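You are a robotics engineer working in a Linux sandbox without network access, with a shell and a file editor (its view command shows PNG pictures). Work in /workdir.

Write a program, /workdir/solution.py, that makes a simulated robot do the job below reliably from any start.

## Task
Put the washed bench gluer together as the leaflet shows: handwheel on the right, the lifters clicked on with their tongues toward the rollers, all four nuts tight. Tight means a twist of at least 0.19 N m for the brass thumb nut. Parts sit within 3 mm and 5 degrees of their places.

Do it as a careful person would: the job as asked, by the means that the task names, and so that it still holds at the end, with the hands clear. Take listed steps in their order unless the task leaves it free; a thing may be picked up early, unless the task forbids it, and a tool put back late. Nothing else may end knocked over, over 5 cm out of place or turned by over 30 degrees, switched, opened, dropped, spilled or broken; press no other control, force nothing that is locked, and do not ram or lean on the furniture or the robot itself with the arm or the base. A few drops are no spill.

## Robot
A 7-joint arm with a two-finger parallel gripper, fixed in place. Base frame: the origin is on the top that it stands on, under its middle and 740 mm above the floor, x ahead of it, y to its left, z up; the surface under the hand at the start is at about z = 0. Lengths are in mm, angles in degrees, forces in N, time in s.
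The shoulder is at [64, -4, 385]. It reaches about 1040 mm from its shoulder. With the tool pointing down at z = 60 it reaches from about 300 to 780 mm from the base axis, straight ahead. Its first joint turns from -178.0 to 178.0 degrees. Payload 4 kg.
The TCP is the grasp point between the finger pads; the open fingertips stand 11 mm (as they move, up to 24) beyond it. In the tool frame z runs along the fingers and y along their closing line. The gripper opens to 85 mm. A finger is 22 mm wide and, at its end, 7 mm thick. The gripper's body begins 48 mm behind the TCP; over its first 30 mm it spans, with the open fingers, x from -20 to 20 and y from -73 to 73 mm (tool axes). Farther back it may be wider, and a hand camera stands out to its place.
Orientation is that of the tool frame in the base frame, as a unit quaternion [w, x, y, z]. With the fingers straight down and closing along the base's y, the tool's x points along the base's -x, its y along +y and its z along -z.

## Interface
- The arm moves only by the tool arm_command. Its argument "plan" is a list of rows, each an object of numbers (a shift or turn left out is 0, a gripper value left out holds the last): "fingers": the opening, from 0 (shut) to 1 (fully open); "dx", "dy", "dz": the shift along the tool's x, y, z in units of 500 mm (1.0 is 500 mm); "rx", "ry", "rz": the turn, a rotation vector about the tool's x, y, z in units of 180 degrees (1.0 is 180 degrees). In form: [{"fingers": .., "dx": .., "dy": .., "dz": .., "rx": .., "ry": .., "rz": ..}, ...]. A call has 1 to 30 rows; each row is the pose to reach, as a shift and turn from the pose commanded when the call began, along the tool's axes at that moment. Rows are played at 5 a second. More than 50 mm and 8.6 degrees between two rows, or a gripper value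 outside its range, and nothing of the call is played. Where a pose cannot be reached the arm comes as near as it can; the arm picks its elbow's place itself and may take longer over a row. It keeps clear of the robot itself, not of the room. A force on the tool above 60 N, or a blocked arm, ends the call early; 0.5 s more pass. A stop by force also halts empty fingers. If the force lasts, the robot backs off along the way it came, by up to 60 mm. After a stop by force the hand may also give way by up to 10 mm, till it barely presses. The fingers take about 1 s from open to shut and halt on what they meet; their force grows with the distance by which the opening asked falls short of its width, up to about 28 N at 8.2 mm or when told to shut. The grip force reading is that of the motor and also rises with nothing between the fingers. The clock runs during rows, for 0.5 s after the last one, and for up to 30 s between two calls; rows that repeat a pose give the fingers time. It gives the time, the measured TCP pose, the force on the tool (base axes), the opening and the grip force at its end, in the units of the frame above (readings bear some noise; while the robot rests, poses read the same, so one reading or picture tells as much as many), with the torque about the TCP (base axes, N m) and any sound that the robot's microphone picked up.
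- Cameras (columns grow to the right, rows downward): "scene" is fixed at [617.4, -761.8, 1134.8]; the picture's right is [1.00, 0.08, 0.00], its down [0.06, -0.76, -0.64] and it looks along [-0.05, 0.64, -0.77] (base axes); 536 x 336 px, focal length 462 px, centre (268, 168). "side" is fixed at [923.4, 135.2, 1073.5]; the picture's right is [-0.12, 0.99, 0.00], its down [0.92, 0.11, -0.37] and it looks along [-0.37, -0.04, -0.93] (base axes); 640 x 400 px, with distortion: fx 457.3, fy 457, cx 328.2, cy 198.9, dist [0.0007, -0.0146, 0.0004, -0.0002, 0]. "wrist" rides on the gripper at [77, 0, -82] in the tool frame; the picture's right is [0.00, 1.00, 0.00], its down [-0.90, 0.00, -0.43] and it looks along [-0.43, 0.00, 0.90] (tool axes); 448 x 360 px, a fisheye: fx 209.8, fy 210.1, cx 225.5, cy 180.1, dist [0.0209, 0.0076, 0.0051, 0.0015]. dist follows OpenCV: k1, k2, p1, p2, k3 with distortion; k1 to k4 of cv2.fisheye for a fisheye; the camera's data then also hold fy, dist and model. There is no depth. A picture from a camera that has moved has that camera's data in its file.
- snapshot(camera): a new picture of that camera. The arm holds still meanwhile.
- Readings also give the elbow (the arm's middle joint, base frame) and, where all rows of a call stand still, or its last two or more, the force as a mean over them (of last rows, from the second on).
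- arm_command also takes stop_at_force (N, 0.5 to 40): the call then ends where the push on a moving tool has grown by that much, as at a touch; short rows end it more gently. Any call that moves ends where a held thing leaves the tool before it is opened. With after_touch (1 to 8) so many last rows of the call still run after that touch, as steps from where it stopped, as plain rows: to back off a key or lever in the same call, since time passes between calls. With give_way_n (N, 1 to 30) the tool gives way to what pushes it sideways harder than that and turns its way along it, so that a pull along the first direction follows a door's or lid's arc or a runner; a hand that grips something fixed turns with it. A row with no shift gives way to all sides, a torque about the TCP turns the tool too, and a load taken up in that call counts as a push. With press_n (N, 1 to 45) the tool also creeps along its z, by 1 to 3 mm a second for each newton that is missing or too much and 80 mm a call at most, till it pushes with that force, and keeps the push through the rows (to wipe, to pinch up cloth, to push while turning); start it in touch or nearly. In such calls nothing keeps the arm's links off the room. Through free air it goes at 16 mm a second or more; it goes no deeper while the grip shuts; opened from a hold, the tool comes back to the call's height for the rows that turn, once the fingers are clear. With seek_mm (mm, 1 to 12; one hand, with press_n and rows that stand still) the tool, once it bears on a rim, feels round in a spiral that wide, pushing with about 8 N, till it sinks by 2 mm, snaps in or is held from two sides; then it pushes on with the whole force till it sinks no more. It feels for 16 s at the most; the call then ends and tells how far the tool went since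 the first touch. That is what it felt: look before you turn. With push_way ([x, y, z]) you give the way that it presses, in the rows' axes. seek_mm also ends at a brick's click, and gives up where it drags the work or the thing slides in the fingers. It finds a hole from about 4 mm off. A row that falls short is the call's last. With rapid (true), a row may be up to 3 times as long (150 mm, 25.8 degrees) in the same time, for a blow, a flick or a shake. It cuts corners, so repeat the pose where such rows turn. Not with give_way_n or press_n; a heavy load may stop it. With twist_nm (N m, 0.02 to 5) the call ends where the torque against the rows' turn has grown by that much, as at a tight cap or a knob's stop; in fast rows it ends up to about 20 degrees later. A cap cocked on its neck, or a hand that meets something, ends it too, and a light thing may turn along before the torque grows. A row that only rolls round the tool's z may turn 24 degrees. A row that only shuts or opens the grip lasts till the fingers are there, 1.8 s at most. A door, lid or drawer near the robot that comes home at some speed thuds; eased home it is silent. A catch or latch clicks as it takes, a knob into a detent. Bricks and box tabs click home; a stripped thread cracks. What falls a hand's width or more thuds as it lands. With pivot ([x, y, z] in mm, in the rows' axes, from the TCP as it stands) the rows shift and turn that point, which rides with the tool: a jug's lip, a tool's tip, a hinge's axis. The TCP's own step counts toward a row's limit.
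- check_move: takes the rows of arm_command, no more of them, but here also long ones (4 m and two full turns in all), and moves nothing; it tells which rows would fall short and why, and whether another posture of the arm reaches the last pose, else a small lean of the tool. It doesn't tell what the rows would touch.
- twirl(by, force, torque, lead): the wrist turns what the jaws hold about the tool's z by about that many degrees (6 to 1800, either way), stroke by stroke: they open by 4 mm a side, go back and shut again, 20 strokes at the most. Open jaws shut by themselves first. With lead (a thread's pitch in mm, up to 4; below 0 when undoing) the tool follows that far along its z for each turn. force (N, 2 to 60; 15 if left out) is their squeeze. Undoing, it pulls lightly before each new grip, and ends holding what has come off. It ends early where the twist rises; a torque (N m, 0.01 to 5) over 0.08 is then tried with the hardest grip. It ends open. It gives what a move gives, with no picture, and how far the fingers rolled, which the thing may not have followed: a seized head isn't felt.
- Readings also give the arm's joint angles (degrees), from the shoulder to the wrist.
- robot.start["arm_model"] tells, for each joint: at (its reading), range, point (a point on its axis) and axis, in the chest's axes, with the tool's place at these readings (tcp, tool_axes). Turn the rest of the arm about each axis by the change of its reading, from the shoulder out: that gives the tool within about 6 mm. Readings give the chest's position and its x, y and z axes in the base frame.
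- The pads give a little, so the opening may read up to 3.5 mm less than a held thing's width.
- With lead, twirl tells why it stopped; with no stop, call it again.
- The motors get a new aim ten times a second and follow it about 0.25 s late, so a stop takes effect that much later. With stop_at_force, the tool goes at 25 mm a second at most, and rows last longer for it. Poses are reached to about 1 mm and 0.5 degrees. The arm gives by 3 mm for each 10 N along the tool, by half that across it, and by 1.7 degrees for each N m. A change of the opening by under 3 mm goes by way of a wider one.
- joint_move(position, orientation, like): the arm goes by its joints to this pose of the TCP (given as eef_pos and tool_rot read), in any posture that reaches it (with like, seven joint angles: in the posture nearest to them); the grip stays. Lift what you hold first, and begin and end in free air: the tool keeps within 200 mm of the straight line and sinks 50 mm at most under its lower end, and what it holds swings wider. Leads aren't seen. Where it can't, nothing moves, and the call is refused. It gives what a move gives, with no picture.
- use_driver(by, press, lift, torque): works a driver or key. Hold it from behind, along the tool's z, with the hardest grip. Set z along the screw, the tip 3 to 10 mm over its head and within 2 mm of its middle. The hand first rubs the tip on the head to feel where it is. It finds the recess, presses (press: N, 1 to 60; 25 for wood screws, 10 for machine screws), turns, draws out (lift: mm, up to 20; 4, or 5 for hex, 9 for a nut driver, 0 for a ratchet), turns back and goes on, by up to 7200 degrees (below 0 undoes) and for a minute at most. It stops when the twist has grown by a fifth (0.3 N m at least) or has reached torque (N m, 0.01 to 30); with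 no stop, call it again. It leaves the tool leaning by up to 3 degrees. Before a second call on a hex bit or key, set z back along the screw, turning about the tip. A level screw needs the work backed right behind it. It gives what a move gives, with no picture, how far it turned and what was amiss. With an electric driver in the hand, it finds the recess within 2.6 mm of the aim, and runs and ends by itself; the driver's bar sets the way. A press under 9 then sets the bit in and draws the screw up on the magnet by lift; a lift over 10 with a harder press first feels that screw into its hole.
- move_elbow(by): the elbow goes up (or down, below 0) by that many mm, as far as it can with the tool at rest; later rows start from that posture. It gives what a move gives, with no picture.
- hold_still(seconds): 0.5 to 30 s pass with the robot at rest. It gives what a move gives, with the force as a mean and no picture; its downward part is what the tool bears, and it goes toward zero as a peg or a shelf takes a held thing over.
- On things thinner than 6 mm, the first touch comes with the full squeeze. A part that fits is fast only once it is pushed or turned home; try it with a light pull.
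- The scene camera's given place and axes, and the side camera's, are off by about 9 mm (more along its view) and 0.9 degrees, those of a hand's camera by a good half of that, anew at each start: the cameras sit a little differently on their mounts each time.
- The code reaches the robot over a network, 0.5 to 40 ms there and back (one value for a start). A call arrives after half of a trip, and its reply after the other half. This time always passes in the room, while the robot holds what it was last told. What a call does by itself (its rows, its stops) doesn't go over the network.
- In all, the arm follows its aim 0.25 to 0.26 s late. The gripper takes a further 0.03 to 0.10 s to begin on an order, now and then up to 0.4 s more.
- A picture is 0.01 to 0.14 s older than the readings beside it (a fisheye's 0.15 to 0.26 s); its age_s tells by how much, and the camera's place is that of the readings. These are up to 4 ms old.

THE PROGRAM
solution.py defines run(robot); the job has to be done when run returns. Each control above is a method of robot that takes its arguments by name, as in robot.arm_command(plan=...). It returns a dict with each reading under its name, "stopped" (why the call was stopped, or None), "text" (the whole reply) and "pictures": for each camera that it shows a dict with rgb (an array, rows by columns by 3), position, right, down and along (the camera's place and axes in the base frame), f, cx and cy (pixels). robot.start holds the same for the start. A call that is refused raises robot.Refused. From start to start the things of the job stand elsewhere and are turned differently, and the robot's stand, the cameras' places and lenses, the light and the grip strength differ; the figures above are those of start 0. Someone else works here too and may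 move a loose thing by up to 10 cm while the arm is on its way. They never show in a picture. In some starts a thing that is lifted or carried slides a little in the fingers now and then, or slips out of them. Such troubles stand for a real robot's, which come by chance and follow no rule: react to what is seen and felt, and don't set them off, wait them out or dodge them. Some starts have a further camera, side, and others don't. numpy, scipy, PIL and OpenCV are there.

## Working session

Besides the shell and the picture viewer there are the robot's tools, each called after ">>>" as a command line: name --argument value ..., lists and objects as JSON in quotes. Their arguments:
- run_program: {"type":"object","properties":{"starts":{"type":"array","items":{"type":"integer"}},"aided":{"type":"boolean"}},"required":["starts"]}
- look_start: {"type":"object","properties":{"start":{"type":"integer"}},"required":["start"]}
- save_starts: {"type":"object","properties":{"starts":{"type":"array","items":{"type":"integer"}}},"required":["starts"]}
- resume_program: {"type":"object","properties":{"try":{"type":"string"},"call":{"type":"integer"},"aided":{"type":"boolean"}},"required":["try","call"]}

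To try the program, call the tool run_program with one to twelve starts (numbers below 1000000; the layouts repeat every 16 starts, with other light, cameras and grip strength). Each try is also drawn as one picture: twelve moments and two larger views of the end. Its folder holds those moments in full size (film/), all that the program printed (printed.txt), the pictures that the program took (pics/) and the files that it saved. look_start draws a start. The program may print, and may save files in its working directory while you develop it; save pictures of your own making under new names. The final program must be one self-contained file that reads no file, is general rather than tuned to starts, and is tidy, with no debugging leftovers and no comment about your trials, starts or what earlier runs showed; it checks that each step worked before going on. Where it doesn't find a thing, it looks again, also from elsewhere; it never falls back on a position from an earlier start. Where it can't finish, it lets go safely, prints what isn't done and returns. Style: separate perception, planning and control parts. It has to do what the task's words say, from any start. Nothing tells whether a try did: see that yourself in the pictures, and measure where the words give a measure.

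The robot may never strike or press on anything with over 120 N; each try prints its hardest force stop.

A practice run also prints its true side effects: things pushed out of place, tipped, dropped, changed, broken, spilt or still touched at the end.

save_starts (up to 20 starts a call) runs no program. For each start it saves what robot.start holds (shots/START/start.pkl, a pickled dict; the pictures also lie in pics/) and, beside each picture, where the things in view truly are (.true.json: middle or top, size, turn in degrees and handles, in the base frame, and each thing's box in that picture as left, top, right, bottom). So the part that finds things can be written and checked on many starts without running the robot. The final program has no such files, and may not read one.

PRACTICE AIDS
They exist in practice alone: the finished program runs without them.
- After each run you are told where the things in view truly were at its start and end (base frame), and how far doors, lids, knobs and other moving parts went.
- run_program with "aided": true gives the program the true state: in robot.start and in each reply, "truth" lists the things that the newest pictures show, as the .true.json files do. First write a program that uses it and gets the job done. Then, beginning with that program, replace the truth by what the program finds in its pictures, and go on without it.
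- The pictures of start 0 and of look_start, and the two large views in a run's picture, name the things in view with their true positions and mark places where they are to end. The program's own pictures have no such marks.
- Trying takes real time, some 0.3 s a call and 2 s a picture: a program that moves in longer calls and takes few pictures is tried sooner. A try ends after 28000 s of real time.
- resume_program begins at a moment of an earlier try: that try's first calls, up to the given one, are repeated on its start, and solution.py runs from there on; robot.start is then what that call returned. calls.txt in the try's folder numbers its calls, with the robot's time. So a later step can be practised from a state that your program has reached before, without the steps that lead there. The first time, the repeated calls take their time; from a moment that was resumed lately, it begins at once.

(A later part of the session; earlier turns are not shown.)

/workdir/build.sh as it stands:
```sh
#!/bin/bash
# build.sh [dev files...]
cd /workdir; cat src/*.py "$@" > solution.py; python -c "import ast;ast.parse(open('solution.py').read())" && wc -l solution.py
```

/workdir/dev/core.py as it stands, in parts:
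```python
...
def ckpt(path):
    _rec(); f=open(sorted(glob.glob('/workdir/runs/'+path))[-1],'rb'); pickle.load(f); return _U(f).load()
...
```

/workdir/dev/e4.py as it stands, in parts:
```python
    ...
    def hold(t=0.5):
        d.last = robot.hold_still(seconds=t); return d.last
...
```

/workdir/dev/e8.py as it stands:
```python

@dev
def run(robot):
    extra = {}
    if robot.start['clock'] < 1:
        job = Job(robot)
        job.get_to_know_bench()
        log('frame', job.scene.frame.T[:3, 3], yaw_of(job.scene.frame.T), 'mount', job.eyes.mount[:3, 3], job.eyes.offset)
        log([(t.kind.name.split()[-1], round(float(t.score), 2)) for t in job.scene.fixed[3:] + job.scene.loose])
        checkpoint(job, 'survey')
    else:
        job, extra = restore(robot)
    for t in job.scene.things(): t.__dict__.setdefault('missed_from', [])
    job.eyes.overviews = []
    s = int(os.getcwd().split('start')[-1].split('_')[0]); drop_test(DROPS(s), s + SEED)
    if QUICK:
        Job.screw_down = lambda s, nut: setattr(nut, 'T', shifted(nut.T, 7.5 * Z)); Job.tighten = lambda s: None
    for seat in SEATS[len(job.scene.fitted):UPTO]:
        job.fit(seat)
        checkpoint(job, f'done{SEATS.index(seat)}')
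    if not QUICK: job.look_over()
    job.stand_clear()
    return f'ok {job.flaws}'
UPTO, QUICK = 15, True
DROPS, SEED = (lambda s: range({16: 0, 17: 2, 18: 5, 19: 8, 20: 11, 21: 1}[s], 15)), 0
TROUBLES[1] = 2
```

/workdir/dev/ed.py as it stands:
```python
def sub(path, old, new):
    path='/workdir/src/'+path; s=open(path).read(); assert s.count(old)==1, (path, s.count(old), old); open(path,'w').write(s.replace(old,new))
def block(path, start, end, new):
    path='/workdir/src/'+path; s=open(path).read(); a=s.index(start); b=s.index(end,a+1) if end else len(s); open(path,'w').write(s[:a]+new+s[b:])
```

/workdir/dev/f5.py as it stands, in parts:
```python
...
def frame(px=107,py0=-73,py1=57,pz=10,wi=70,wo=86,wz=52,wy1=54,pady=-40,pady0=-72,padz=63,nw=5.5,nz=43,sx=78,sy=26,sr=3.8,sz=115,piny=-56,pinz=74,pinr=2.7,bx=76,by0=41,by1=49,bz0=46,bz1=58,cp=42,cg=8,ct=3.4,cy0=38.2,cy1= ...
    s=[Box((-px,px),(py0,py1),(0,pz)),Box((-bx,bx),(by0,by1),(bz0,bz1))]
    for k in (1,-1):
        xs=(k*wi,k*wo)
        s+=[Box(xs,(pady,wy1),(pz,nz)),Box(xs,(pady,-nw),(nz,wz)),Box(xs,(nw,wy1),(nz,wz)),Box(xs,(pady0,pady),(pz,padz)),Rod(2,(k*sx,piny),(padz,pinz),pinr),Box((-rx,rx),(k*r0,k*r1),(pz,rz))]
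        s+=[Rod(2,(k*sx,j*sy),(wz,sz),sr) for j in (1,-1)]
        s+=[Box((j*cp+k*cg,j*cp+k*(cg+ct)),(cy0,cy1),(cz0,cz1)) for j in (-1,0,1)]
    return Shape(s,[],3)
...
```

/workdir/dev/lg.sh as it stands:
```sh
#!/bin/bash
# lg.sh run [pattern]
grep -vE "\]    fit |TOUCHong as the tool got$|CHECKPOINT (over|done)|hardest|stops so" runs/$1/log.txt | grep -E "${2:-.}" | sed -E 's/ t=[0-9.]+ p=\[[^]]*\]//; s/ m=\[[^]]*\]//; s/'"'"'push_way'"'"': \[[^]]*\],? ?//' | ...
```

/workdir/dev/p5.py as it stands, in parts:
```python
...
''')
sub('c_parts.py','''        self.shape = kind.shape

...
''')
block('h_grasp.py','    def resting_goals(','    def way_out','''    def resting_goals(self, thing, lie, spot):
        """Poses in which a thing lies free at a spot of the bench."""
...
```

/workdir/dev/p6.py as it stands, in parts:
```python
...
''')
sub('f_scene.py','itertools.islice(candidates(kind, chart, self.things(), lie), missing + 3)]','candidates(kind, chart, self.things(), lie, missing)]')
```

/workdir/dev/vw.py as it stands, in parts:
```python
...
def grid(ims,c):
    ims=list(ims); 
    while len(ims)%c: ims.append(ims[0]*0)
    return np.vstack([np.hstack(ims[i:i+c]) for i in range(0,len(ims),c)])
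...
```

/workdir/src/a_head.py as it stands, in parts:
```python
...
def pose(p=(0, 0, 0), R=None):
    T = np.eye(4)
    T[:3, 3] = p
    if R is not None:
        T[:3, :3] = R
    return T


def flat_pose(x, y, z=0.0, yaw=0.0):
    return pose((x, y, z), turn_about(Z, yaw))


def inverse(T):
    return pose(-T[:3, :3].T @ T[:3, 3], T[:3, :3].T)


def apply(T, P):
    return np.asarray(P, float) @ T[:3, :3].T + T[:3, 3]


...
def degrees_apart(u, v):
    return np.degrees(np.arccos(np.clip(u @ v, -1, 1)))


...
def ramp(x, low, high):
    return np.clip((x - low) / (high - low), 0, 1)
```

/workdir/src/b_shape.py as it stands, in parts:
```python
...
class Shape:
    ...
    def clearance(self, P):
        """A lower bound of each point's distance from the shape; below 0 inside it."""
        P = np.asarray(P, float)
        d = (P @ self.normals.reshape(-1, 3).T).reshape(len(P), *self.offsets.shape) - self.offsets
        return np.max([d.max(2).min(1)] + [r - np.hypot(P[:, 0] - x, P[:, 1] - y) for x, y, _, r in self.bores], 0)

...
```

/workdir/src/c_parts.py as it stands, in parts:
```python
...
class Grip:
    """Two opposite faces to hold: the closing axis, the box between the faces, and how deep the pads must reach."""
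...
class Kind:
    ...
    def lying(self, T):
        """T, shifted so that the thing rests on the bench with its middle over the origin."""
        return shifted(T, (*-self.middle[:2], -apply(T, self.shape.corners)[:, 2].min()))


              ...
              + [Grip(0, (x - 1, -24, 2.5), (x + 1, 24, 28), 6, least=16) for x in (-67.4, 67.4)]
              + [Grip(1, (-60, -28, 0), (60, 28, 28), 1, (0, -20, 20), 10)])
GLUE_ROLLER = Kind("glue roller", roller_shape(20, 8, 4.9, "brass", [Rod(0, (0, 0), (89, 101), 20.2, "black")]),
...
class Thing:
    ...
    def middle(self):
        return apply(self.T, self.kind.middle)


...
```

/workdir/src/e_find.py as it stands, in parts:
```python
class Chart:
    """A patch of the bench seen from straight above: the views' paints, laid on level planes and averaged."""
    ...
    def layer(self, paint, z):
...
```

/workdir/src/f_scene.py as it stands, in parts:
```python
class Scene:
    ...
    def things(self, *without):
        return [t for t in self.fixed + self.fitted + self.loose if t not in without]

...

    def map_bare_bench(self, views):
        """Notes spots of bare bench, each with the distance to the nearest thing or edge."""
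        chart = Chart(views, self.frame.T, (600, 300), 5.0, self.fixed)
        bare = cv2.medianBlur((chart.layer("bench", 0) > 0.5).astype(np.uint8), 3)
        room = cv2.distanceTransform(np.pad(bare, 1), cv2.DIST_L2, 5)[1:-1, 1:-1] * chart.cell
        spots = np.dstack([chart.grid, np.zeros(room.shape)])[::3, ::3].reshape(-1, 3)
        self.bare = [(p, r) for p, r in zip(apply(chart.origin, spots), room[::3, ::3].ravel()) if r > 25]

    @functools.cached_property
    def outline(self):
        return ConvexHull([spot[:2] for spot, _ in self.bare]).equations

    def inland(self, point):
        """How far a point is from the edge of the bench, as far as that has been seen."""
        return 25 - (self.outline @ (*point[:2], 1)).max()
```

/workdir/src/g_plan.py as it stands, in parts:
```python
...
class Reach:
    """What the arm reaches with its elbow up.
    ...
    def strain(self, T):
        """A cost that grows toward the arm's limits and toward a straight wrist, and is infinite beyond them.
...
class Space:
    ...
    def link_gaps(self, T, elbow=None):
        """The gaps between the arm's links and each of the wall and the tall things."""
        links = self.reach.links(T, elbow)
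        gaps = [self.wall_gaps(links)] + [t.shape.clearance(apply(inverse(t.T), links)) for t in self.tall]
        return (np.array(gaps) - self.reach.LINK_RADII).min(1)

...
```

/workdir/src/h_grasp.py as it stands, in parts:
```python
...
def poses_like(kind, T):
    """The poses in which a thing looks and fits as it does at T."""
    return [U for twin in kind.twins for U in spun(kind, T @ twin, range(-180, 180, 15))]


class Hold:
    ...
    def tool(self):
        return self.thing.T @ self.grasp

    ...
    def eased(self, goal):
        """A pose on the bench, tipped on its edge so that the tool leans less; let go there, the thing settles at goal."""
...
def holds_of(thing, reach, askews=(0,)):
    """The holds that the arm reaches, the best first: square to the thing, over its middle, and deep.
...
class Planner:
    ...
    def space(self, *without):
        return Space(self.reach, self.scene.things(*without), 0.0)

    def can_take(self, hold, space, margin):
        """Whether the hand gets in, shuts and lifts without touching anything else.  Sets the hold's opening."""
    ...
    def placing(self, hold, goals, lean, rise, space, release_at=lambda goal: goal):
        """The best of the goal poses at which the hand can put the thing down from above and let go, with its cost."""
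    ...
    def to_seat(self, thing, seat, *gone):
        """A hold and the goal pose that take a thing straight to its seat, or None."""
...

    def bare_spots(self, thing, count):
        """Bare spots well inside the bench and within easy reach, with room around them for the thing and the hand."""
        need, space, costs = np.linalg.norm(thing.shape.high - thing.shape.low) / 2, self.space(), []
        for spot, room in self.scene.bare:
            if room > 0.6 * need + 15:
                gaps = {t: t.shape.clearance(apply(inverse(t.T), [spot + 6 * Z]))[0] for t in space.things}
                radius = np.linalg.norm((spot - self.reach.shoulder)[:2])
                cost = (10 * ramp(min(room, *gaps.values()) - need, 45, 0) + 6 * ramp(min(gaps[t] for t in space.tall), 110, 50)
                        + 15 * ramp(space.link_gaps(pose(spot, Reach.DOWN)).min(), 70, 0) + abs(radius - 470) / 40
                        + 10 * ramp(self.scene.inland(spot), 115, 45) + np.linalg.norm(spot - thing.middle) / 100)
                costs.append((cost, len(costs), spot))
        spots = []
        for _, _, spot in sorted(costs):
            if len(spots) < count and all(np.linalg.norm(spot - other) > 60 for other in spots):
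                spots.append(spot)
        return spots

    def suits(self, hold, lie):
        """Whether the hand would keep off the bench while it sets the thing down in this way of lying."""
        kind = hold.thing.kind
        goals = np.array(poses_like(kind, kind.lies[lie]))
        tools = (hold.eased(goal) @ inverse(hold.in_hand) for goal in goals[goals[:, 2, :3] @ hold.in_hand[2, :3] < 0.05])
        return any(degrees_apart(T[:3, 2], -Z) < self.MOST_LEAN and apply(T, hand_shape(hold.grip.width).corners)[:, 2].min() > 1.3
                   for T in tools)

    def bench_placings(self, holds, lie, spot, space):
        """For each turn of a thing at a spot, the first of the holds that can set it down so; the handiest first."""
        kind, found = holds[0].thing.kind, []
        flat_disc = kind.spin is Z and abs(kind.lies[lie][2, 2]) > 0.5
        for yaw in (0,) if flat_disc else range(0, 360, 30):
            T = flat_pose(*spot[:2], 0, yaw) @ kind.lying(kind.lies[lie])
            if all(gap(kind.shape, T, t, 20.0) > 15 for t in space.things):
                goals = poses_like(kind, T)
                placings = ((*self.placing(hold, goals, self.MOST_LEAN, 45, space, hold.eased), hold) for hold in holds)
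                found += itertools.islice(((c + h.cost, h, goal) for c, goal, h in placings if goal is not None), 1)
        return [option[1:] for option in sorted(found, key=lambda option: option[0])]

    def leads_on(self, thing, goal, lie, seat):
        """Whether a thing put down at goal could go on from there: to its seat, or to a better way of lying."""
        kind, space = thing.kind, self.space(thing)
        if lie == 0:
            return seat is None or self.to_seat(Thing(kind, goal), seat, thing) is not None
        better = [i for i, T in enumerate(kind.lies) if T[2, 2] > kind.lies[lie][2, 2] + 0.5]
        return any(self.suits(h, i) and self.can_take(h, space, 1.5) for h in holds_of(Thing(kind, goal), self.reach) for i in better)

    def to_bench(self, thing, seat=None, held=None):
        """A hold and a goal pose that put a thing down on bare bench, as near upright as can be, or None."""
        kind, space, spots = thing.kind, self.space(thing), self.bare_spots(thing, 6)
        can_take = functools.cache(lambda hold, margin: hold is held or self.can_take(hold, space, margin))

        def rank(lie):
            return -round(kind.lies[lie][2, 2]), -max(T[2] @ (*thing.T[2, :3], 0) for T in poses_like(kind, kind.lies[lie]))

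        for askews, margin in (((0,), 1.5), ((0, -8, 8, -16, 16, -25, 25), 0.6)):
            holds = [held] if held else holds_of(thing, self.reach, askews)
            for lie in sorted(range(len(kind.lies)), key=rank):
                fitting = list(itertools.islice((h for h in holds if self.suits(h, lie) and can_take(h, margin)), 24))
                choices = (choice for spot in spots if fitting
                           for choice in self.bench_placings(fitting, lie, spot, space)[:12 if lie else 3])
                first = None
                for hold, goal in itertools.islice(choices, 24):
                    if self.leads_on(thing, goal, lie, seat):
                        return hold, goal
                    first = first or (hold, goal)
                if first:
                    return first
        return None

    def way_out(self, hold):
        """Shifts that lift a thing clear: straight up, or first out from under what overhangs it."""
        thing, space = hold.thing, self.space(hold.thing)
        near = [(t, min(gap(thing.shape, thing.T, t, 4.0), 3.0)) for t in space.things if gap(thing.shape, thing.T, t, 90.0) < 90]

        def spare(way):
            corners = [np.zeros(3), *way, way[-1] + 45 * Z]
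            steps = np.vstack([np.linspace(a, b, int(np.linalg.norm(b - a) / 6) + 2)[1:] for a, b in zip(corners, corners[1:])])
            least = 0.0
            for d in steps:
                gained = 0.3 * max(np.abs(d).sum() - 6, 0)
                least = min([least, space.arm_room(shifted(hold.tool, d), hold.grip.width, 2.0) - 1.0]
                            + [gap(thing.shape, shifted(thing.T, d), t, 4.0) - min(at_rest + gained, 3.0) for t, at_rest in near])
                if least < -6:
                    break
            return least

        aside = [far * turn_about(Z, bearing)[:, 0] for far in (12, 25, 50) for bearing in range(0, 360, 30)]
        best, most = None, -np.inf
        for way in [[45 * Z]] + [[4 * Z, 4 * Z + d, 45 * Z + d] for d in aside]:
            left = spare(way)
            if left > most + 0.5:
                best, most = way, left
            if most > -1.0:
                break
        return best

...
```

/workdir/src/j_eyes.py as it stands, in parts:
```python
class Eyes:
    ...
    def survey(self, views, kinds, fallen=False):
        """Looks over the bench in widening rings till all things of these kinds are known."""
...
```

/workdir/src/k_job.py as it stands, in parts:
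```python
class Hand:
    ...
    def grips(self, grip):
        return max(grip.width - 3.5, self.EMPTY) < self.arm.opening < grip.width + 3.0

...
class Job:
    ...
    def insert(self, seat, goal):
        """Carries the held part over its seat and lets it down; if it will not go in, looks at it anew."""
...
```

View /workdir/v/b.png

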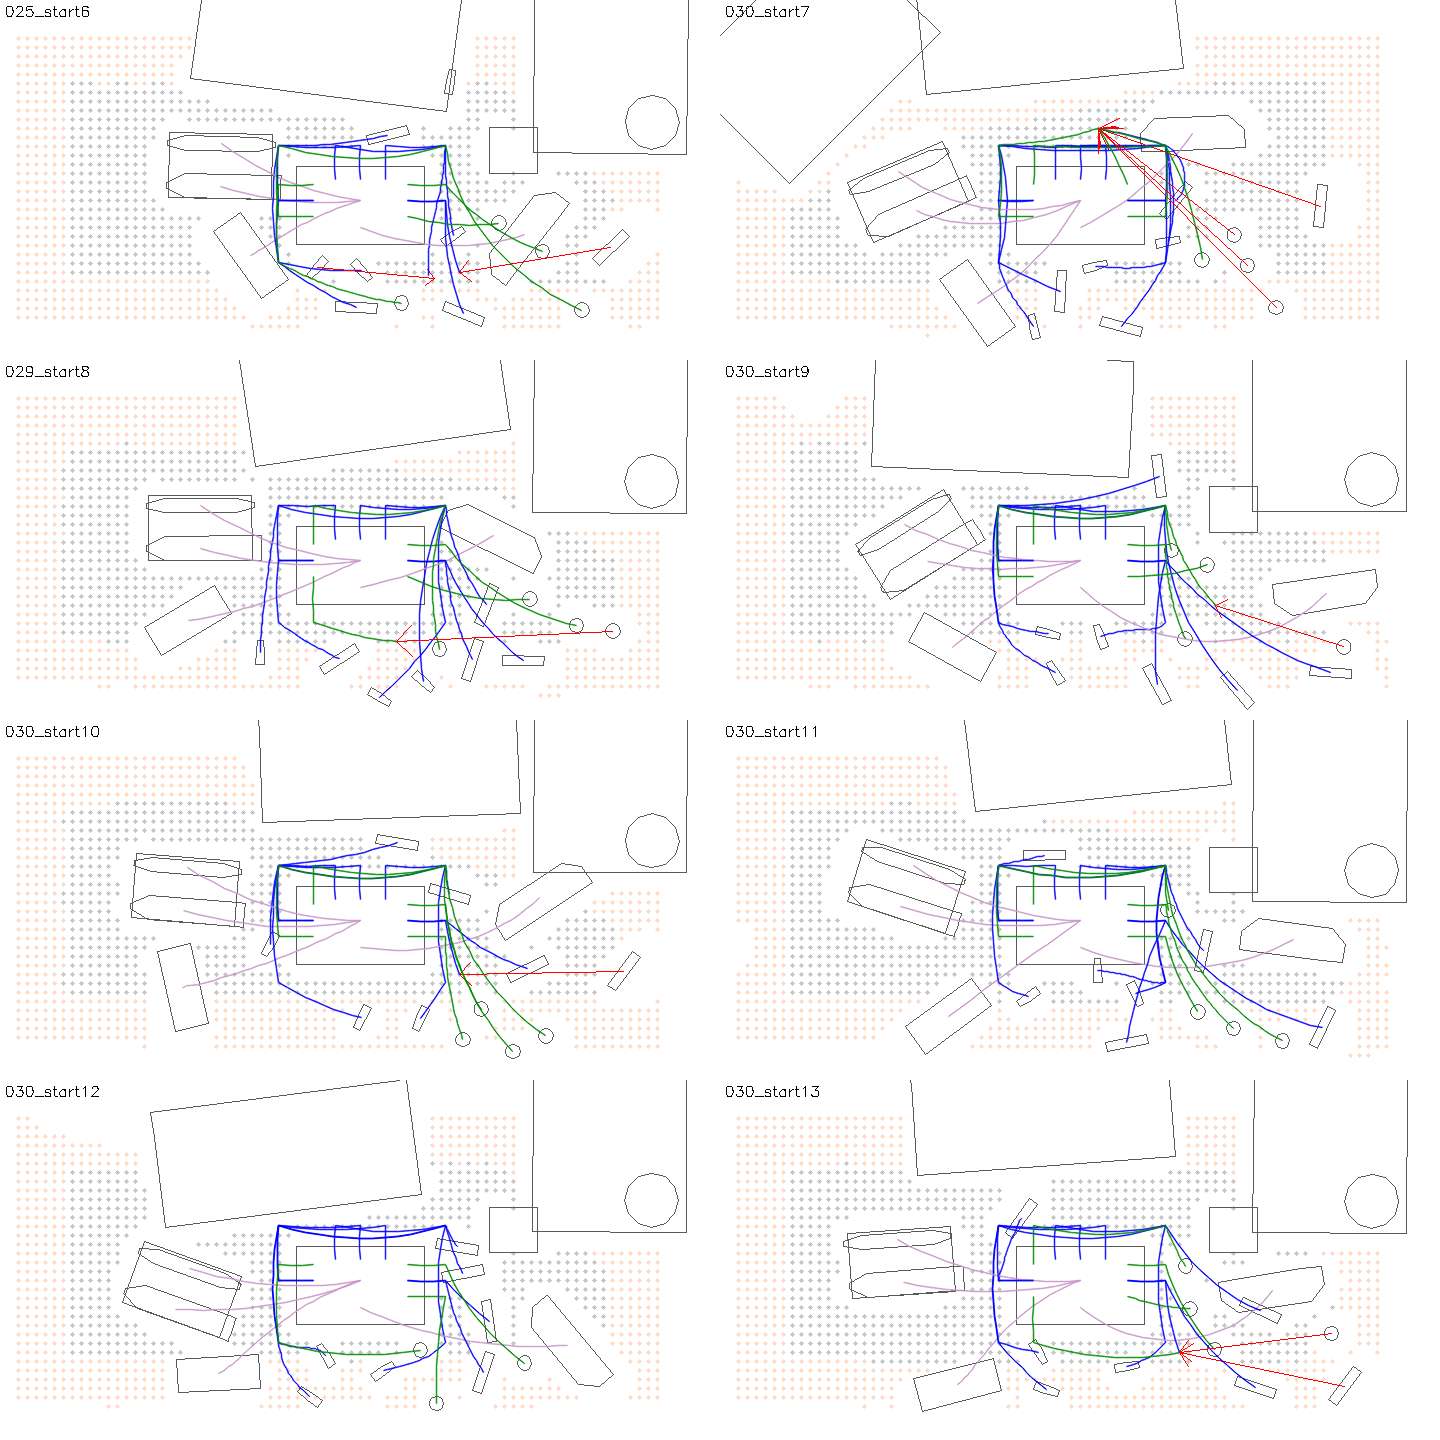

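```bash
cd /workdir/dev; cat > e9.py <<'E'
from core import *
job,_=ckpt('029_start14/c_*survey.pkl'); sc,pl=job.scene,job.planner
for t in sc.things(): t.missed_from=[]
t=[t for t in sc.loose if t.kind is TROUGH][0]; print(t.middle,t.T[2,:3],t.score,t.shape is TROUGH.shape)
H=holds_of(t,pl.reach); sp=pl.space(t); print(len(H),sum(pl.can_take(h,sp,1.2) for h in H[:200]))
seat=SEATS[0]; G=poses_like(TROUGH,sc.frame.T@seat.place)
for h in H[:400:20]: print(TROUGH.grips.index(h.grip),round(h.cost,1),round(degrees_apart(h.tool[:3,2],-Z)),pl.can_take(h,sp,1.2),pl.placing(h,G,seat.lean,72,sp)[0])
q=pl.to_bench(t,seat); print(q[1][:3,3],q[1][2,:3]); t.T=q[1]; print(len(holds_of(t,pl.reach)),pl.to_seat(t,seat))
job,_=ckpt('032_start19/c_*survey.pkl'); sc=job.scene
print([(t.kind.name,t.middle.round(),t.T[2,:3].round(1),round(t.score,2)) for t in sc.loose+sc.hints if t.kind in(STRAP,BLOCK)])
E
python e9.py; grep -h "top strap\|block" ../runs/032_start19/printed.txt | head
```

```text
[ 498.51 -740.23   13.97] [0. 0. 1.] 0.816412972484856 True
162 153
0 6.8 40 True inf
0 8.9 50 True inf
0 10.0 40 True inf
0 10.8 40 True inf
4 11.5 50 True inf
0 12.1 50 True inf
4 12.9 50 True inf
2 14.1 50 False inf
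2 15.3 50 True inf
[ 339.83 -908.96   28.  ] [ 0. -1.  0.]
0 None
[('bearing block', array([ 374., -191.,   17.]), array([ 0., -0.,  1.]), np.float64(0.95)), ('bearing block', array([382.,  44.,  17.]), array([0., 0., 1.]), np.float64(0.94)), ('top strap', array([293., -47.,   6.]), array([0., 0., 1.]), np.float64(0.95)), ('top strap', array([ 385., -181.,    5.]), array([0.1, 0. , 1. ]), np.float64(0.69))]
```

```bash
cd /workdir/dev; cat > e9.py <<'E'
from core import *
for run in ('029_start14','030_start10','032_start17','032_start20'):
    job,_=ckpt(run+'/c_*survey.pkl'); sc,pl=job.scene,job.planner
    for t in sc.things(): t.missed_from=[]
    t=[t for t in sc.loose if t.kind is TROUGH][0]; B=inverse(sc.frame.T)
    print(run,[(apply(B,s)[:2].round(),round(np.linalg.norm(s[:2]-(64,0))),round(sc.inland(s))) for s in pl.bare_spots(t,8)])
E
python e9.py; O=/workdir/v/b.png python t27.py 029_start14 023_start15
```

```text
029_start14 [(array([-480.,  -30.]), 936, 115), (array([-135., -120.]), 661, 115), (array([  60., -135.]), 521, 100), (array([-480.,  -90.]), 956, 115), (array([-45., 120.]), 477, 175), (array([-285.,  -75.]), 770, 157), (array([-135.,  105.]), 568, 190), (array([ 15., 120.]), 419, 175)]
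030_start10 [(array([165., -75.]), 427, 160), (array([-135., -120.]), 649, 115), (array([-195., -120.]), 695, 115), (array([ -60., -135.]), 606, 100), (array([-270.,  165.]), 639, 130), (array([-450., -105.]), 903, 123), (array([-105., -180.]), 669, 55), (array([-330.,  180.]), 695, 115)]
032_start17 [(array([-390.,  180.]), 705, 115), (array([-120.,  120.]), 463, 175), (array([-375.,  120.]), 703, 175), (array([-465.,  -30.]), 839, 130), (array([-480.,  -90.]), 878, 115), (array([-465.,   60.]), 807, 130), (array([-435.,  120.]), 761, 160), (array([-330.,  180.]), 646, 115)]
032_start20 [(array([-480., -120.]), 288, 115), (array([-420., -135.]), 301, 100), (array([ -90., -135.]), 461, 100), (array([405., 135.]), 846, 115), (array([-390.,  -75.]), 245, 160), (array([-465.,  -60.]), 226, 130), (array([ -30., -150.]), 517, 85), (array([-135.,  105.]), 311, 190)]
029_start14 trou:stage FAIL | roll:l10 v0 z160/160 | lift:l0 v3 z87/117 | lift:l0 v2 z87/147 | lift:l0 v3 z87/147 | tabl:l20 v0 z156/156 | bloc:l0 v3 z122/182 | bloc:l0 v1 z92/172 | roll:l10 v0 z159/160 | stra:stage l0 v3 z141/171 | stra:l0 v1 z51/146 | nut:l0 v2 z143/171 | nut:l0 v0 z143/146 | nut:l0 v1 z81/146 | nut:l0 v1 z111/161
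023_start15 trou:l0 v0 z179/179 | roll:l31 v0 z188/190 | lift:l0 v3 z87/117 | lift:l0 v0 z177/177 | lift:l0 v3 z87/147 | tabl:l0 v0 z156/156 | bloc:l0 v2 z122/162 | bloc:stage l0 v2 z122/172 | roll:l31 v0 z157/159 | stra:l0 v2 z155/171 | stra:l0 v1 z51/146 | nut:l0 v2 z111/146 | nut:l0 v0 z143/146 | nut:l0 v1 z81/146 | none
```

View /workdir/v/b.png

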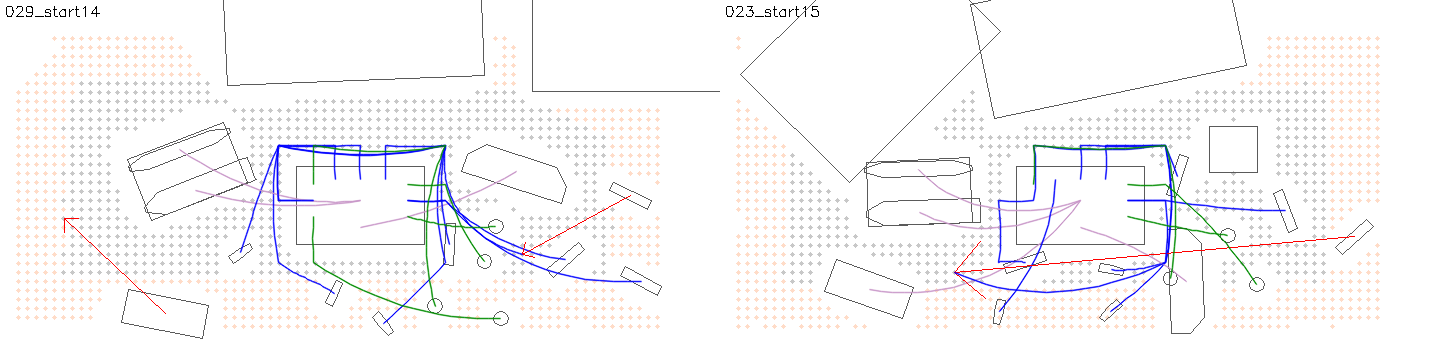

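```bash
cd /workdir/dev; cat > e9.py <<'E'
from core import *
job,_=ckpt('029_start14/c_*survey.pkl'); sc,pl=job.scene,job.planner
for t in sc.things(): t.missed_from=[]
t=[t for t in sc.loose if t.kind is TROUGH][0]; B=inverse(sc.frame.T); sp=pl.space(t)
H=[h for h in holds_of(t,pl.reach) if pl.suits(h,0) and pl.can_take(h,sp,1.5)][:24]; print([(TROUGH.grips.index(h.grip),round(degrees_apart(h.tool[:3,2],-Z))) for h in H])
for s in pl.bare_spots(t,14):
    free=[y for y in range(0,180,15) if all(gap(TROUGH.shape,flat_pose(*s[:2],0,y),o,20)>15 for o in sp.things)]
    print(apply(B,s)[:2].round(),round(np.linalg.norm(s[:2]-(64,0))),'free',free,len(pl.bench_placings(H,0,s,sp)),[[round(pl.reach.strain(H[0].eased(g)@inverse(H[0].in_hand)),1) for g in poses_like(TROUGH,flat_pose(*s[:2],0,y))] for y in free[:4]].__repr__().replace('np.float64',''))
E
python e9.py; dev/lg.sh 2>/dev/null; cd ..; dev/lg.sh 029_start14 'hover|put down' | head -4
```

```text
[(0, 40), (0, 40), (0, 40), (0, 40), (0, 40), (0, 40), (0, 40), (0, 40), (0, 40), (0, 40), (0, 40), (0, 40), (0, 50), (0, 50), (0, 40), (0, 40), (0, 50), (0, 50), (0, 50), (0, 50), (0, 50), (0, 50), (0, 50), (0, 50)]
[-480.  -30.] 936 free [0, 15, 30, 45, 60, 75, 90, 105, 120, 135, 150, 165] 0 [[inf, inf], [inf, inf], [inf, inf], [inf, inf]]
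[-135. -120.] 661 free [] 0 []
[  60. -135.] 521 free [] 0 []
[-480.  -90.] 956 free [0, 15, 30, 45, 60, 75, 90, 105, 120, 135, 150, 165] 0 [[inf, inf], [inf, inf], [inf, inf], [inf, inf]]
[-45. 120.] 477 free [75, 90, 105] 0 [[(0.0), inf], [(0.0), inf], [(0.0), inf]]
[-285.  -75.] 770 free [120] 0 [[inf, inf]]
[-135.  105.] 568 free [] 0 []
[ 15. 120.] 419 free [75, 90, 105] 2 [[(0.0), inf], [(0.0), inf], [(0.0), inf]]
[-360.  -90.] 845 free [45, 60, 75, 90, 105] 2 [[inf, inf], [inf, inf], [inf, (0.1)], [inf, (0.0)]]
[-495.   30.] 935 free [0, 15, 30, 45, 60, 75, 90, 105, 120, 135, 150, 165] 0 [[inf, inf], [inf, inf], [inf, inf], [inf, inf]]
[ 90. 120.] 348 free [75, 90, 105] 2 [[(0.0), inf], [(0.0), inf], [(0.0), inf]]
[-420.  -45.] 884 free [0, 15, 30, 45] 0 [[inf, inf], [inf, inf], [inf, inf], [inf, inf]]
[-180. -165.] 723 free [75, 90, 105, 120, 135, 150] 6 [[inf, (0.2)], [inf, (1.2)], [inf, inf], [inf, inf]]
[-480.  150.] 900 free [0, 15, 30, 45, 60, 75, 90, 105, 120, 135, 150, 165] 2 [[inf, inf], [inf, inf], [inf, inf], [inf, inf]]
[76] hover glue trough [ 498.77 -739.13   14.12] moved 1.13 0.62 score 0.82
[91] put down at -0.27 [-0.3  0.8 -2.1]
[98] hover glue trough [ 187.34 -460.12   14.25] moved 2.69 0.42 score 0.83
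[133] hover glue roller [ 293.13 -690.18   24.84] moved 0.23 0.18 score 0.88
```

```bash
cd /workdir; cat > /tmp/p.py <<'E'
import sys; sys.path.insert(0,'/workdir/dev')
from ed import *
block('h_grasp.py','    def bare_spots(self','    def suits(self','''    def bare_spots(self, thing):
        """Bare spots within easy reach, the best first: well inside the bench, with room for the thing and the hand."""
        need, space, costs = np.linalg.norm(thing.shape.high - thing.shape.low) / 2, self.space(), []
        for spot, room in self.scene.bare:
            radius = np.linalg.norm((spot - self.reach.shoulder)[:2])
            if room > 0.3 * need + 20 and 270 < radius < 740:
                gaps = {t: t.shape.clearance(apply(inverse(t.T), [spot + 6 * Z]))[0] for t in space.things}
                cost = (10 * ramp(min(room, *gaps.values()) - need, 45, -need / 2) + 6 * ramp(min(gaps[t] for t in space.tall), 110, 50)
                        + 15 * ramp(space.link_gaps(pose(spot, Reach.DOWN)).min(), 70, 0) + abs(radius - 470) / 40
                        + 10 * ramp(self.scene.inland(spot), 115, 45) + np.linalg.norm(spot - thing.middle) / 100)
                costs.append((cost, len(costs), spot))
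        return [spot for _, _, spot in sorted(costs)]

    def resting_places(self, thing, lie, space):
        """For a few bare spots that are well apart, the turns in which a thing would lie free there."""
        kind, taken = thing.kind, []
        yaws = (0,) if kind.spin is Z and abs(kind.lies[lie][2, 2]) > 0.5 else range(0, 360, 30)
        for spot in self.bare_spots(thing):
            if len(taken) < 8 and all(np.linalg.norm(spot - other) > 50 for other in taken):
                poses = (flat_pose(*spot[:2], 0, yaw) @ kind.lying(kind.lies[lie]) for yaw in yaws)
                if free := [T for T in poses if all(gap(kind.shape, T, t, 20.0) > 15 for t in space.things)]:
                    taken.append(spot)
                    yield free

''')
block('h_grasp.py','    def bench_placings(self','    def leads_on(self','''    def bench_placings(self, holds, places, space):
        """For each of the places, the first of the holds that can set its thing down there; the handiest first."""
        found = []
        for goals in (poses_like(holds[0].thing.kind, T) for T in places):
            placings = ((*self.placing(hold, goals, self.MOST_LEAN, 45, space, hold.eased), hold) for hold in holds)
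            found += itertools.islice(((c + h.cost, h, goal) for c, goal, h in placings if goal is not None), 1)
        return [option[1:] for option in sorted(found, key=lambda option: option[0])]

''')
sub('h_grasp.py','kind, space, spots = thing.kind, self.space(thing), self.bare_spots(thing, 6)','kind, space = thing.kind, self.space(thing)')
sub('h_grasp.py','''                choices = (choice for spot in spots if fitting
                           for choice in self.bench_placings(fitting, lie, spot, space)[:12 if lie else 3])
''','''                choices = (choice for places in (self.resting_places(thing, lie, space) if fitting else ())
                           for choice in self.bench_placings(fitting, places, space)[:12 if lie else 3])
''')
block('f_scene.py','    def map_bare_bench(self','        spots = np.dstack','''    def map_bare_bench(self, views):
        """Notes spots of bench, each with the distance to the nearest edge or thing that is not a known part."""
        chart = Chart(views, self.frame.T, (600, 300), 5.0, self.fixed)
        spots = apply(chart.origin, np.dstack([chart.grid, np.zeros(chart.grid.shape[:2])]))
        bare = chart.layer("bench", 0) > 0.5
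        for part in (t for t in self.loose if t.kind in PARTS and t.kind is not TABLE):
            bare |= part.shape.clearance(apply(inverse(part.T), spots.reshape(-1, 3))).reshape(bare.shape) < 12
        bare = np.pad(cv2.medianBlur(bare.astype(np.uint8), 3), 1)
        room = cv2.distanceTransform(bare, cv2.DIST_L2, 5)[1:-1, 1:-1] * chart.cell
''')
block('f_scene.py','        spots = np.dstack([chart.grid, np.zeros(room.shape)])','    @functools.cached_property','''        self.bare = [(p, r) for p, r in zip(spots[::3, ::3].reshape(-1, 3), room[::3, ::3].ravel()) if r > 25]

''')
E
python /tmp/p.py; sed -n '/def map_bare/,$p' src/f_scene.py; python --version; cd dev; python t27.py 029_start14 023_start15 032_start20 | cut -c1-400;  S=0,5,2,6,9,11 python t23.py 032_start21 029_start14
```

```text
    def map_bare_bench(self, views):
        """Notes spots of bench, each with the distance to the nearest edge or thing that is not a known part."""
        chart = Chart(views, self.frame.T, (600, 300), 5.0, self.fixed)
        spots = apply(chart.origin, np.dstack([chart.grid, np.zeros(chart.grid.shape[:2])]))
        bare = chart.layer("bench", 0) > 0.5
        for part in (t for t in self.loose if t.kind in PARTS and t.kind is not TABLE):
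            bare |= part.shape.clearance(apply(inverse(part.T), spots.reshape(-1, 3))).reshape(bare.shape) < 12
        bare = np.pad(cv2.medianBlur(bare.astype(np.uint8), 3), 1)
        room = cv2.distanceTransform(bare, cv2.DIST_L2, 5)[1:-1, 1:-1] * chart.cell
        self.bare = [(p, r) for p, r in zip(spots[::3, ::3].reshape(-1, 3), room[::3, ::3].ravel()) if r > 25]

    def outline(self):
        return ConvexHull([spot[:2] for spot, _ in self.bare]).equations

    def inland(self, point):
        """How far a point is from the edge of the bench, as far as that has been seen."""
        return 25 - (self.outline @ (*point[:2], 1)).max()
Python 3.13.15
029_start14 trou:stage l0 v0 z179/179 5s | roll:l10 v0 z160/160 | lift:l0 v3 z87/117 | lift:l0 v2 z87/147 | lift:l0 v3 z87/147 | tabl:l20 v0 z156/156 | bloc:l0 v3 z122/182 | bloc:l0 v1 z92/172 | roll:l10 v0 z159/160 | stra:stage l0 v3 z141/171 | stra:l0 v1 z51/146 | nut:l0 v2 z143/171 | nut:l0 v0 z143/146 | nut:l0 v1 z81/146 | nut:l0 v1 z111/161
023_start15 trou:l0 v0 z179/179 | roll:l31 v0 z188/190 | lift:l0 v3 z87/117 | lift:l0 v0 z177/177 | lift:l0 v3 z87/147 | tabl:l0 v0 z156/156 | bloc:l0 v2 z122/162 | bloc:stage l0 v1 z92/172 | roll:l31 v0 z157/159 | stra:l0 v2 z155/171 | stra:l0 v1 z51/146 | nut:l0 v2 z111/146 | nut:l0 v0 z143/146 | nut:l0 v1 z81/146 | none
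032_start20 trou:l10 v0 z179/179 | roll:l30 v0 z188/190 | lift:stage l0 v3 z57/147 5s | lift:l0 v3 z87/147 | none | tabl:l0 v0 z156/156 | bloc:stage l0 v2 z77/157 7s | bloc:l0 v2 z92/172 | roll:l25 v0 z159/159 | stra:l0 v3 z111/171 | stra:stage l0 v2 z111/146 | nut:l0 v2 z111/161 | nut:l0 v1 z51/146 | nut:stage l0 v2 z96/146 | nut:stage l0 v0 z143/146
032_start21 glue trough [0. 1. 0.] NONE 6
032_start21 glue trough [-1.  0.  0.] 56:20>35[0. 0. 1.] SEAT 3
032_start21 glue trough [ 0.  0. -1.] 56:50>40[-1.  0.  0.] 56:10>45[0. 0. 1.] SEAT 5
032_start21 feed table [ 0.  0. -1.] 55:10>10[ 0.  0. -1.] 55:0>0[ 0.  0. -1.] 55:0>0[ 0.  0. -1.] 55:0>0[ 0.  0. -1.] 55:0>0[ 0.  0. -1.] 19
032_start21 sheet lifter [-1.  0.  0.] 41:30>48[0. 0. 1.] SEAT 1
032_start21 sheet lifter [1. 0. 0.] 24:0>0[1. 0. 0.] 41:30>48[0. 0. 1.] SEAT 3
032_start21 sheet lifter [ 0.  0. -1.] 41:20>35[-1.  0.  0.] 41:30>48[0. 0. 1.] SEAT 3
032_start21 sheet lifter [ 0. -1.  0.] 14:10>45[0. 0. 1.] SEAT 2
032_start21 bearing block [-1.  0.  0.] 70:0>0[-1.  0.  0.] 70:40>43[0. 0. 1.] SEAT 5
032_start21 bearing block [ 0.  0. -1.] 70:10>45[1. 0. 0.] 34:20>20[1. 0. 0.] 70:10>10[1. 0. 0.] 70:40>43[0. 0. 1.] SEAT 9
032_start21 bearing block [0. 1. 0.] 16:10>45[0. 0. 1.] SEAT 1
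032_start21 top strap [-1.  0.  0.] 70:10>45[0. 0. 1.] SEAT 2
032_start21 thumb nut [0. 1. 0.] 24:18>45[0. 0. 1.] SEAT 4
032_start21 thumb nut [ 0.  0. -1.] 24:40>42[-1.  0.  0.] 24:18>45[0. 0. 1.] SEAT 13
029_start14 glue trough [0. 1. 0.] NONE 2
029_start14 glue trough [-1.  0.  0.] 56:40>40[-1.  0.  0.] 56:10>45[0. 0. 1.] SEAT 6
029_start14 glue trough [ 0.  0. -1.] 56:50>40[-1.  0.  0.] 56:20>35[0. 0. 1.] SEAT 5
029_start14 feed table [ 0.  0. -1.] 55:30>30[ 0.  0. -1.] 55:20>20[ 0.  0. -1.] 55:20>20[ 0.  0. -1.] 55:20>20[ 0.  0. -1.] 55:20>20[ 0.  0. -1.] 13
029_start14 sheet lifter [-1.  0.  0.] 41:30>48[0. 0. 1.] SEAT 1
029_start14 sheet lifter [1. 0. 0.] 41:40>38[0. 0. 1.] SEAT 1
029_start14 sheet lifter [ 0.  0. -1.] 41:10>45[-1.  0.  0.] 41:30>48[0. 0. 1.] SEAT 2
029_start14 sheet lifter [ 0. -1.  0.] 14:10>45[0. 0. 1.] SEAT 2
029_start14 bearing block [-1.  0.  0.] 70:0>0[-1.  0.  0.] 70:40>43[0. 0. 1.] SEAT 3
029_start14 bearing block [ 0.  0. -1.] 70:10>45[1. 0. 0.] 70:0>0[1. 0. 0.] 70:30>53[0. 0. 1.] SEAT 5
029_start14 bearing block [0. 1. 0.] 16:10>45[0. 0. 1.] SEAT 2
029_start14 top strap [-1.  0.  0.] 70:20>35[ 0.  0. -1.] SEAT 1
029_start14 thumb nut [0. 1. 0.] 24:10>45[0. 0. 1.] SEAT 4
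029_start14 thumb nut [ 0.  0. -1.] 24:30>52[1. 0. 0.] 24:10>45[0. 0. 1.] SEAT 11
```

```bash
cd /workdir; cat > /tmp/p.py <<'E'
import sys; sys.path.insert(0,'/workdir/dev')
from ed import *
block('h_grasp.py','        def rank(lie):','    def way_out(self','''        def uprightness(lie):
            return round(kind.lies[lie][2, 2])

        def likeness(lie):
            return max(T[2] @ (*thing.T[2, :3], 0) for T in poses_like(kind, kind.lies[lie]))

        lies = sorted(range(len(kind.lies)), key=lambda lie: (uprightness(lie), likeness(lie)), reverse=True)
        for askews, margin in (((0,), 1.5), ((0, -8, 8, -16, 16, -25, 25), 0.6)):
            holds = [held] if held else holds_of(thing, self.reach, askews)
            for _, equals in itertools.groupby(lies, uprightness):
                first = None
                for lie in equals:
                    fitting = list(itertools.islice((h for h in holds if self.suits(h, lie) and can_take(h, margin)), 24))
                    choices = (choice for places in (self.resting_places(thing, lie, space) if fitting else ())
                               for choice in self.bench_placings(fitting, places, space)[:12 if lie else 3])
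                    for hold, goal in itertools.islice(choices, 24):
                        if self.leads_on(thing, goal, lie, seat):
                            return hold, goal
                        first = first or (hold, goal)
                if first:
                    return first
        return None

''')
sub('c_parts.py','''              + [Grip(1, (-60, -28, 0), (60, 28, 28), 1, (0, -20, 20), 10)])''','''              + [Grip(axis, (-68, -28, 0), (68, 28, 28), axis ** 2, (0, -20, 20, -45, 45), 10) for axis in (1, 2)])''')
E
python /tmp/p.py; cd dev;  S=0,2,6 python t23.py 032_start21 029_start14 032_start19
```

```text
032_start21 glue trough [0. 1. 0.] 28:50>36[-1.  0.  0.] 56:20>35[0. 0. 1.] SEAT 19
032_start21 glue trough [-1.  0.  0.] 56:20>35[0. 0. 1.] SEAT 3
032_start21 glue trough [ 0.  0. -1.] 56:50>40[-1.  0.  0.] 56:10>45[0. 0. 1.] SEAT 5
032_start21 sheet lifter [-1.  0.  0.] 41:30>48[0. 0. 1.] SEAT 1
032_start21 sheet lifter [1. 0. 0.] 24:0>0[1. 0. 0.] 41:30>48[0. 0. 1.] SEAT 3
032_start21 sheet lifter [ 0.  0. -1.] 41:20>35[-1.  0.  0.] 41:30>48[0. 0. 1.] SEAT 3
032_start21 sheet lifter [ 0. -1.  0.] 14:10>45[0. 0. 1.] SEAT 2
032_start21 bearing block [-1.  0.  0.] 70:0>0[-1.  0.  0.] 70:40>43[0. 0. 1.] SEAT 5
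032_start21 bearing block [ 0.  0. -1.] 70:10>45[1. 0. 0.] 34:20>20[1. 0. 0.] 70:10>10[1. 0. 0.] 70:40>43[0. 0. 1.] SEAT 11
032_start21 bearing block [0. 1. 0.] 16:10>45[0. 0. 1.] SEAT 1
029_start14 glue trough [0. 1. 0.] 28:50>36[-1.  0.  0.] 2:20>35[0. 0. 1.] SEAT 11
029_start14 glue trough [-1.  0.  0.] 56:40>40[-1.  0.  0.] 56:10>45[0. 0. 1.] SEAT 7
029_start14 glue trough [ 0.  0. -1.] 56:50>40[-1.  0.  0.] 56:20>35[0. 0. 1.] SEAT 5
029_start14 sheet lifter [-1.  0.  0.] 41:30>48[0. 0. 1.] SEAT 1
029_start14 sheet lifter [1. 0. 0.] 41:40>38[0. 0. 1.] SEAT 1
029_start14 sheet lifter [ 0.  0. -1.] 41:10>45[-1.  0.  0.] 41:30>48[0. 0. 1.] SEAT 2
029_start14 sheet lifter [ 0. -1.  0.] 14:10>45[0. 0. 1.] SEAT 2
029_start14 bearing block [-1.  0.  0.] 70:0>0[-1.  0.  0.] 70:40>43[0. 0. 1.] SEAT 4
029_start14 bearing block [ 0.  0. -1.] 16:30>52[ 0. -1.  0.] 16:10>45[0. 0. 1.] SEAT 5
029_start14 bearing block [0. 1. 0.] 16:10>45[0. 0. 1.] SEAT 1
032_start19 glue trough [0. 1. 0.] 28:0>0[0. 1. 0.] 28:40>46[1. 0. 0.] 56:10>45[0. 0. 1.] SEAT 32
032_start19 glue trough [-1.  0.  0.] 56:10>45[0. 0. 1.] SEAT 7
032_start19 glue trough [ 0.  0. -1.] 56:0>0[ 0.  0. -1.] 56:40>50[-1.  0.  0.] 56:10>45[0. 0. 1.] SEAT 17
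032_start19 sheet lifter [-1.  0.  0.] 41:30>48[0. 0. 1.] SEAT 2
032_start19 sheet lifter [1. 0. 0.] 24:0>0[1. 0. 0.] 41:40>38[0. 0. 1.] SEAT 3
032_start19 sheet lifter [ 0.  0. -1.] 41:10>45[-1.  0.  0.] 41:30>48[0. 0. 1.] SEAT 3
032_start19 sheet lifter [ 0. -1.  0.] 14:10>45[0. 0. 1.] SEAT 2
032_start19 bearing block [-1.  0.  0.] 70:21>20[-1.  0.  0.] 70:40>43[0. 0. 1.] SEAT 7
032_start19 bearing block [ 0.  0. -1.] 70:20>35[-1.  0.  0.] 70:40>43[0. 0. 1.] SEAT 2
032_start19 bearing block [0. 1. 0.] 16:10>45[0. 0. 1.] SEAT 1
```

```bash
cd /workdir; rm -rf src_030; cp -r src src_033; sed -i 's/^UPTO, QUICK = .*/UPTO, QUICK = 15, False/; s/^DROPS, SEED = .*/DROPS, SEED = (lambda s: ()), 0/; s/^TROUBLES\[1\] = .*/TROUBLES[1] = 5/' dev/e8.py; tail -3 dev/e8.py; ./build.sh dev/rec.py dev/e8.py; du -sh runs; df -h /workdir | tail -1
```

```text
UPTO, QUICK = 15, False
DROPS, SEED = (lambda s: ()), 0
TROUBLES[1] = 5
2391 solution.py
2.6G	runs
/dev/vda        252G  4.0G   78G   5% /
```

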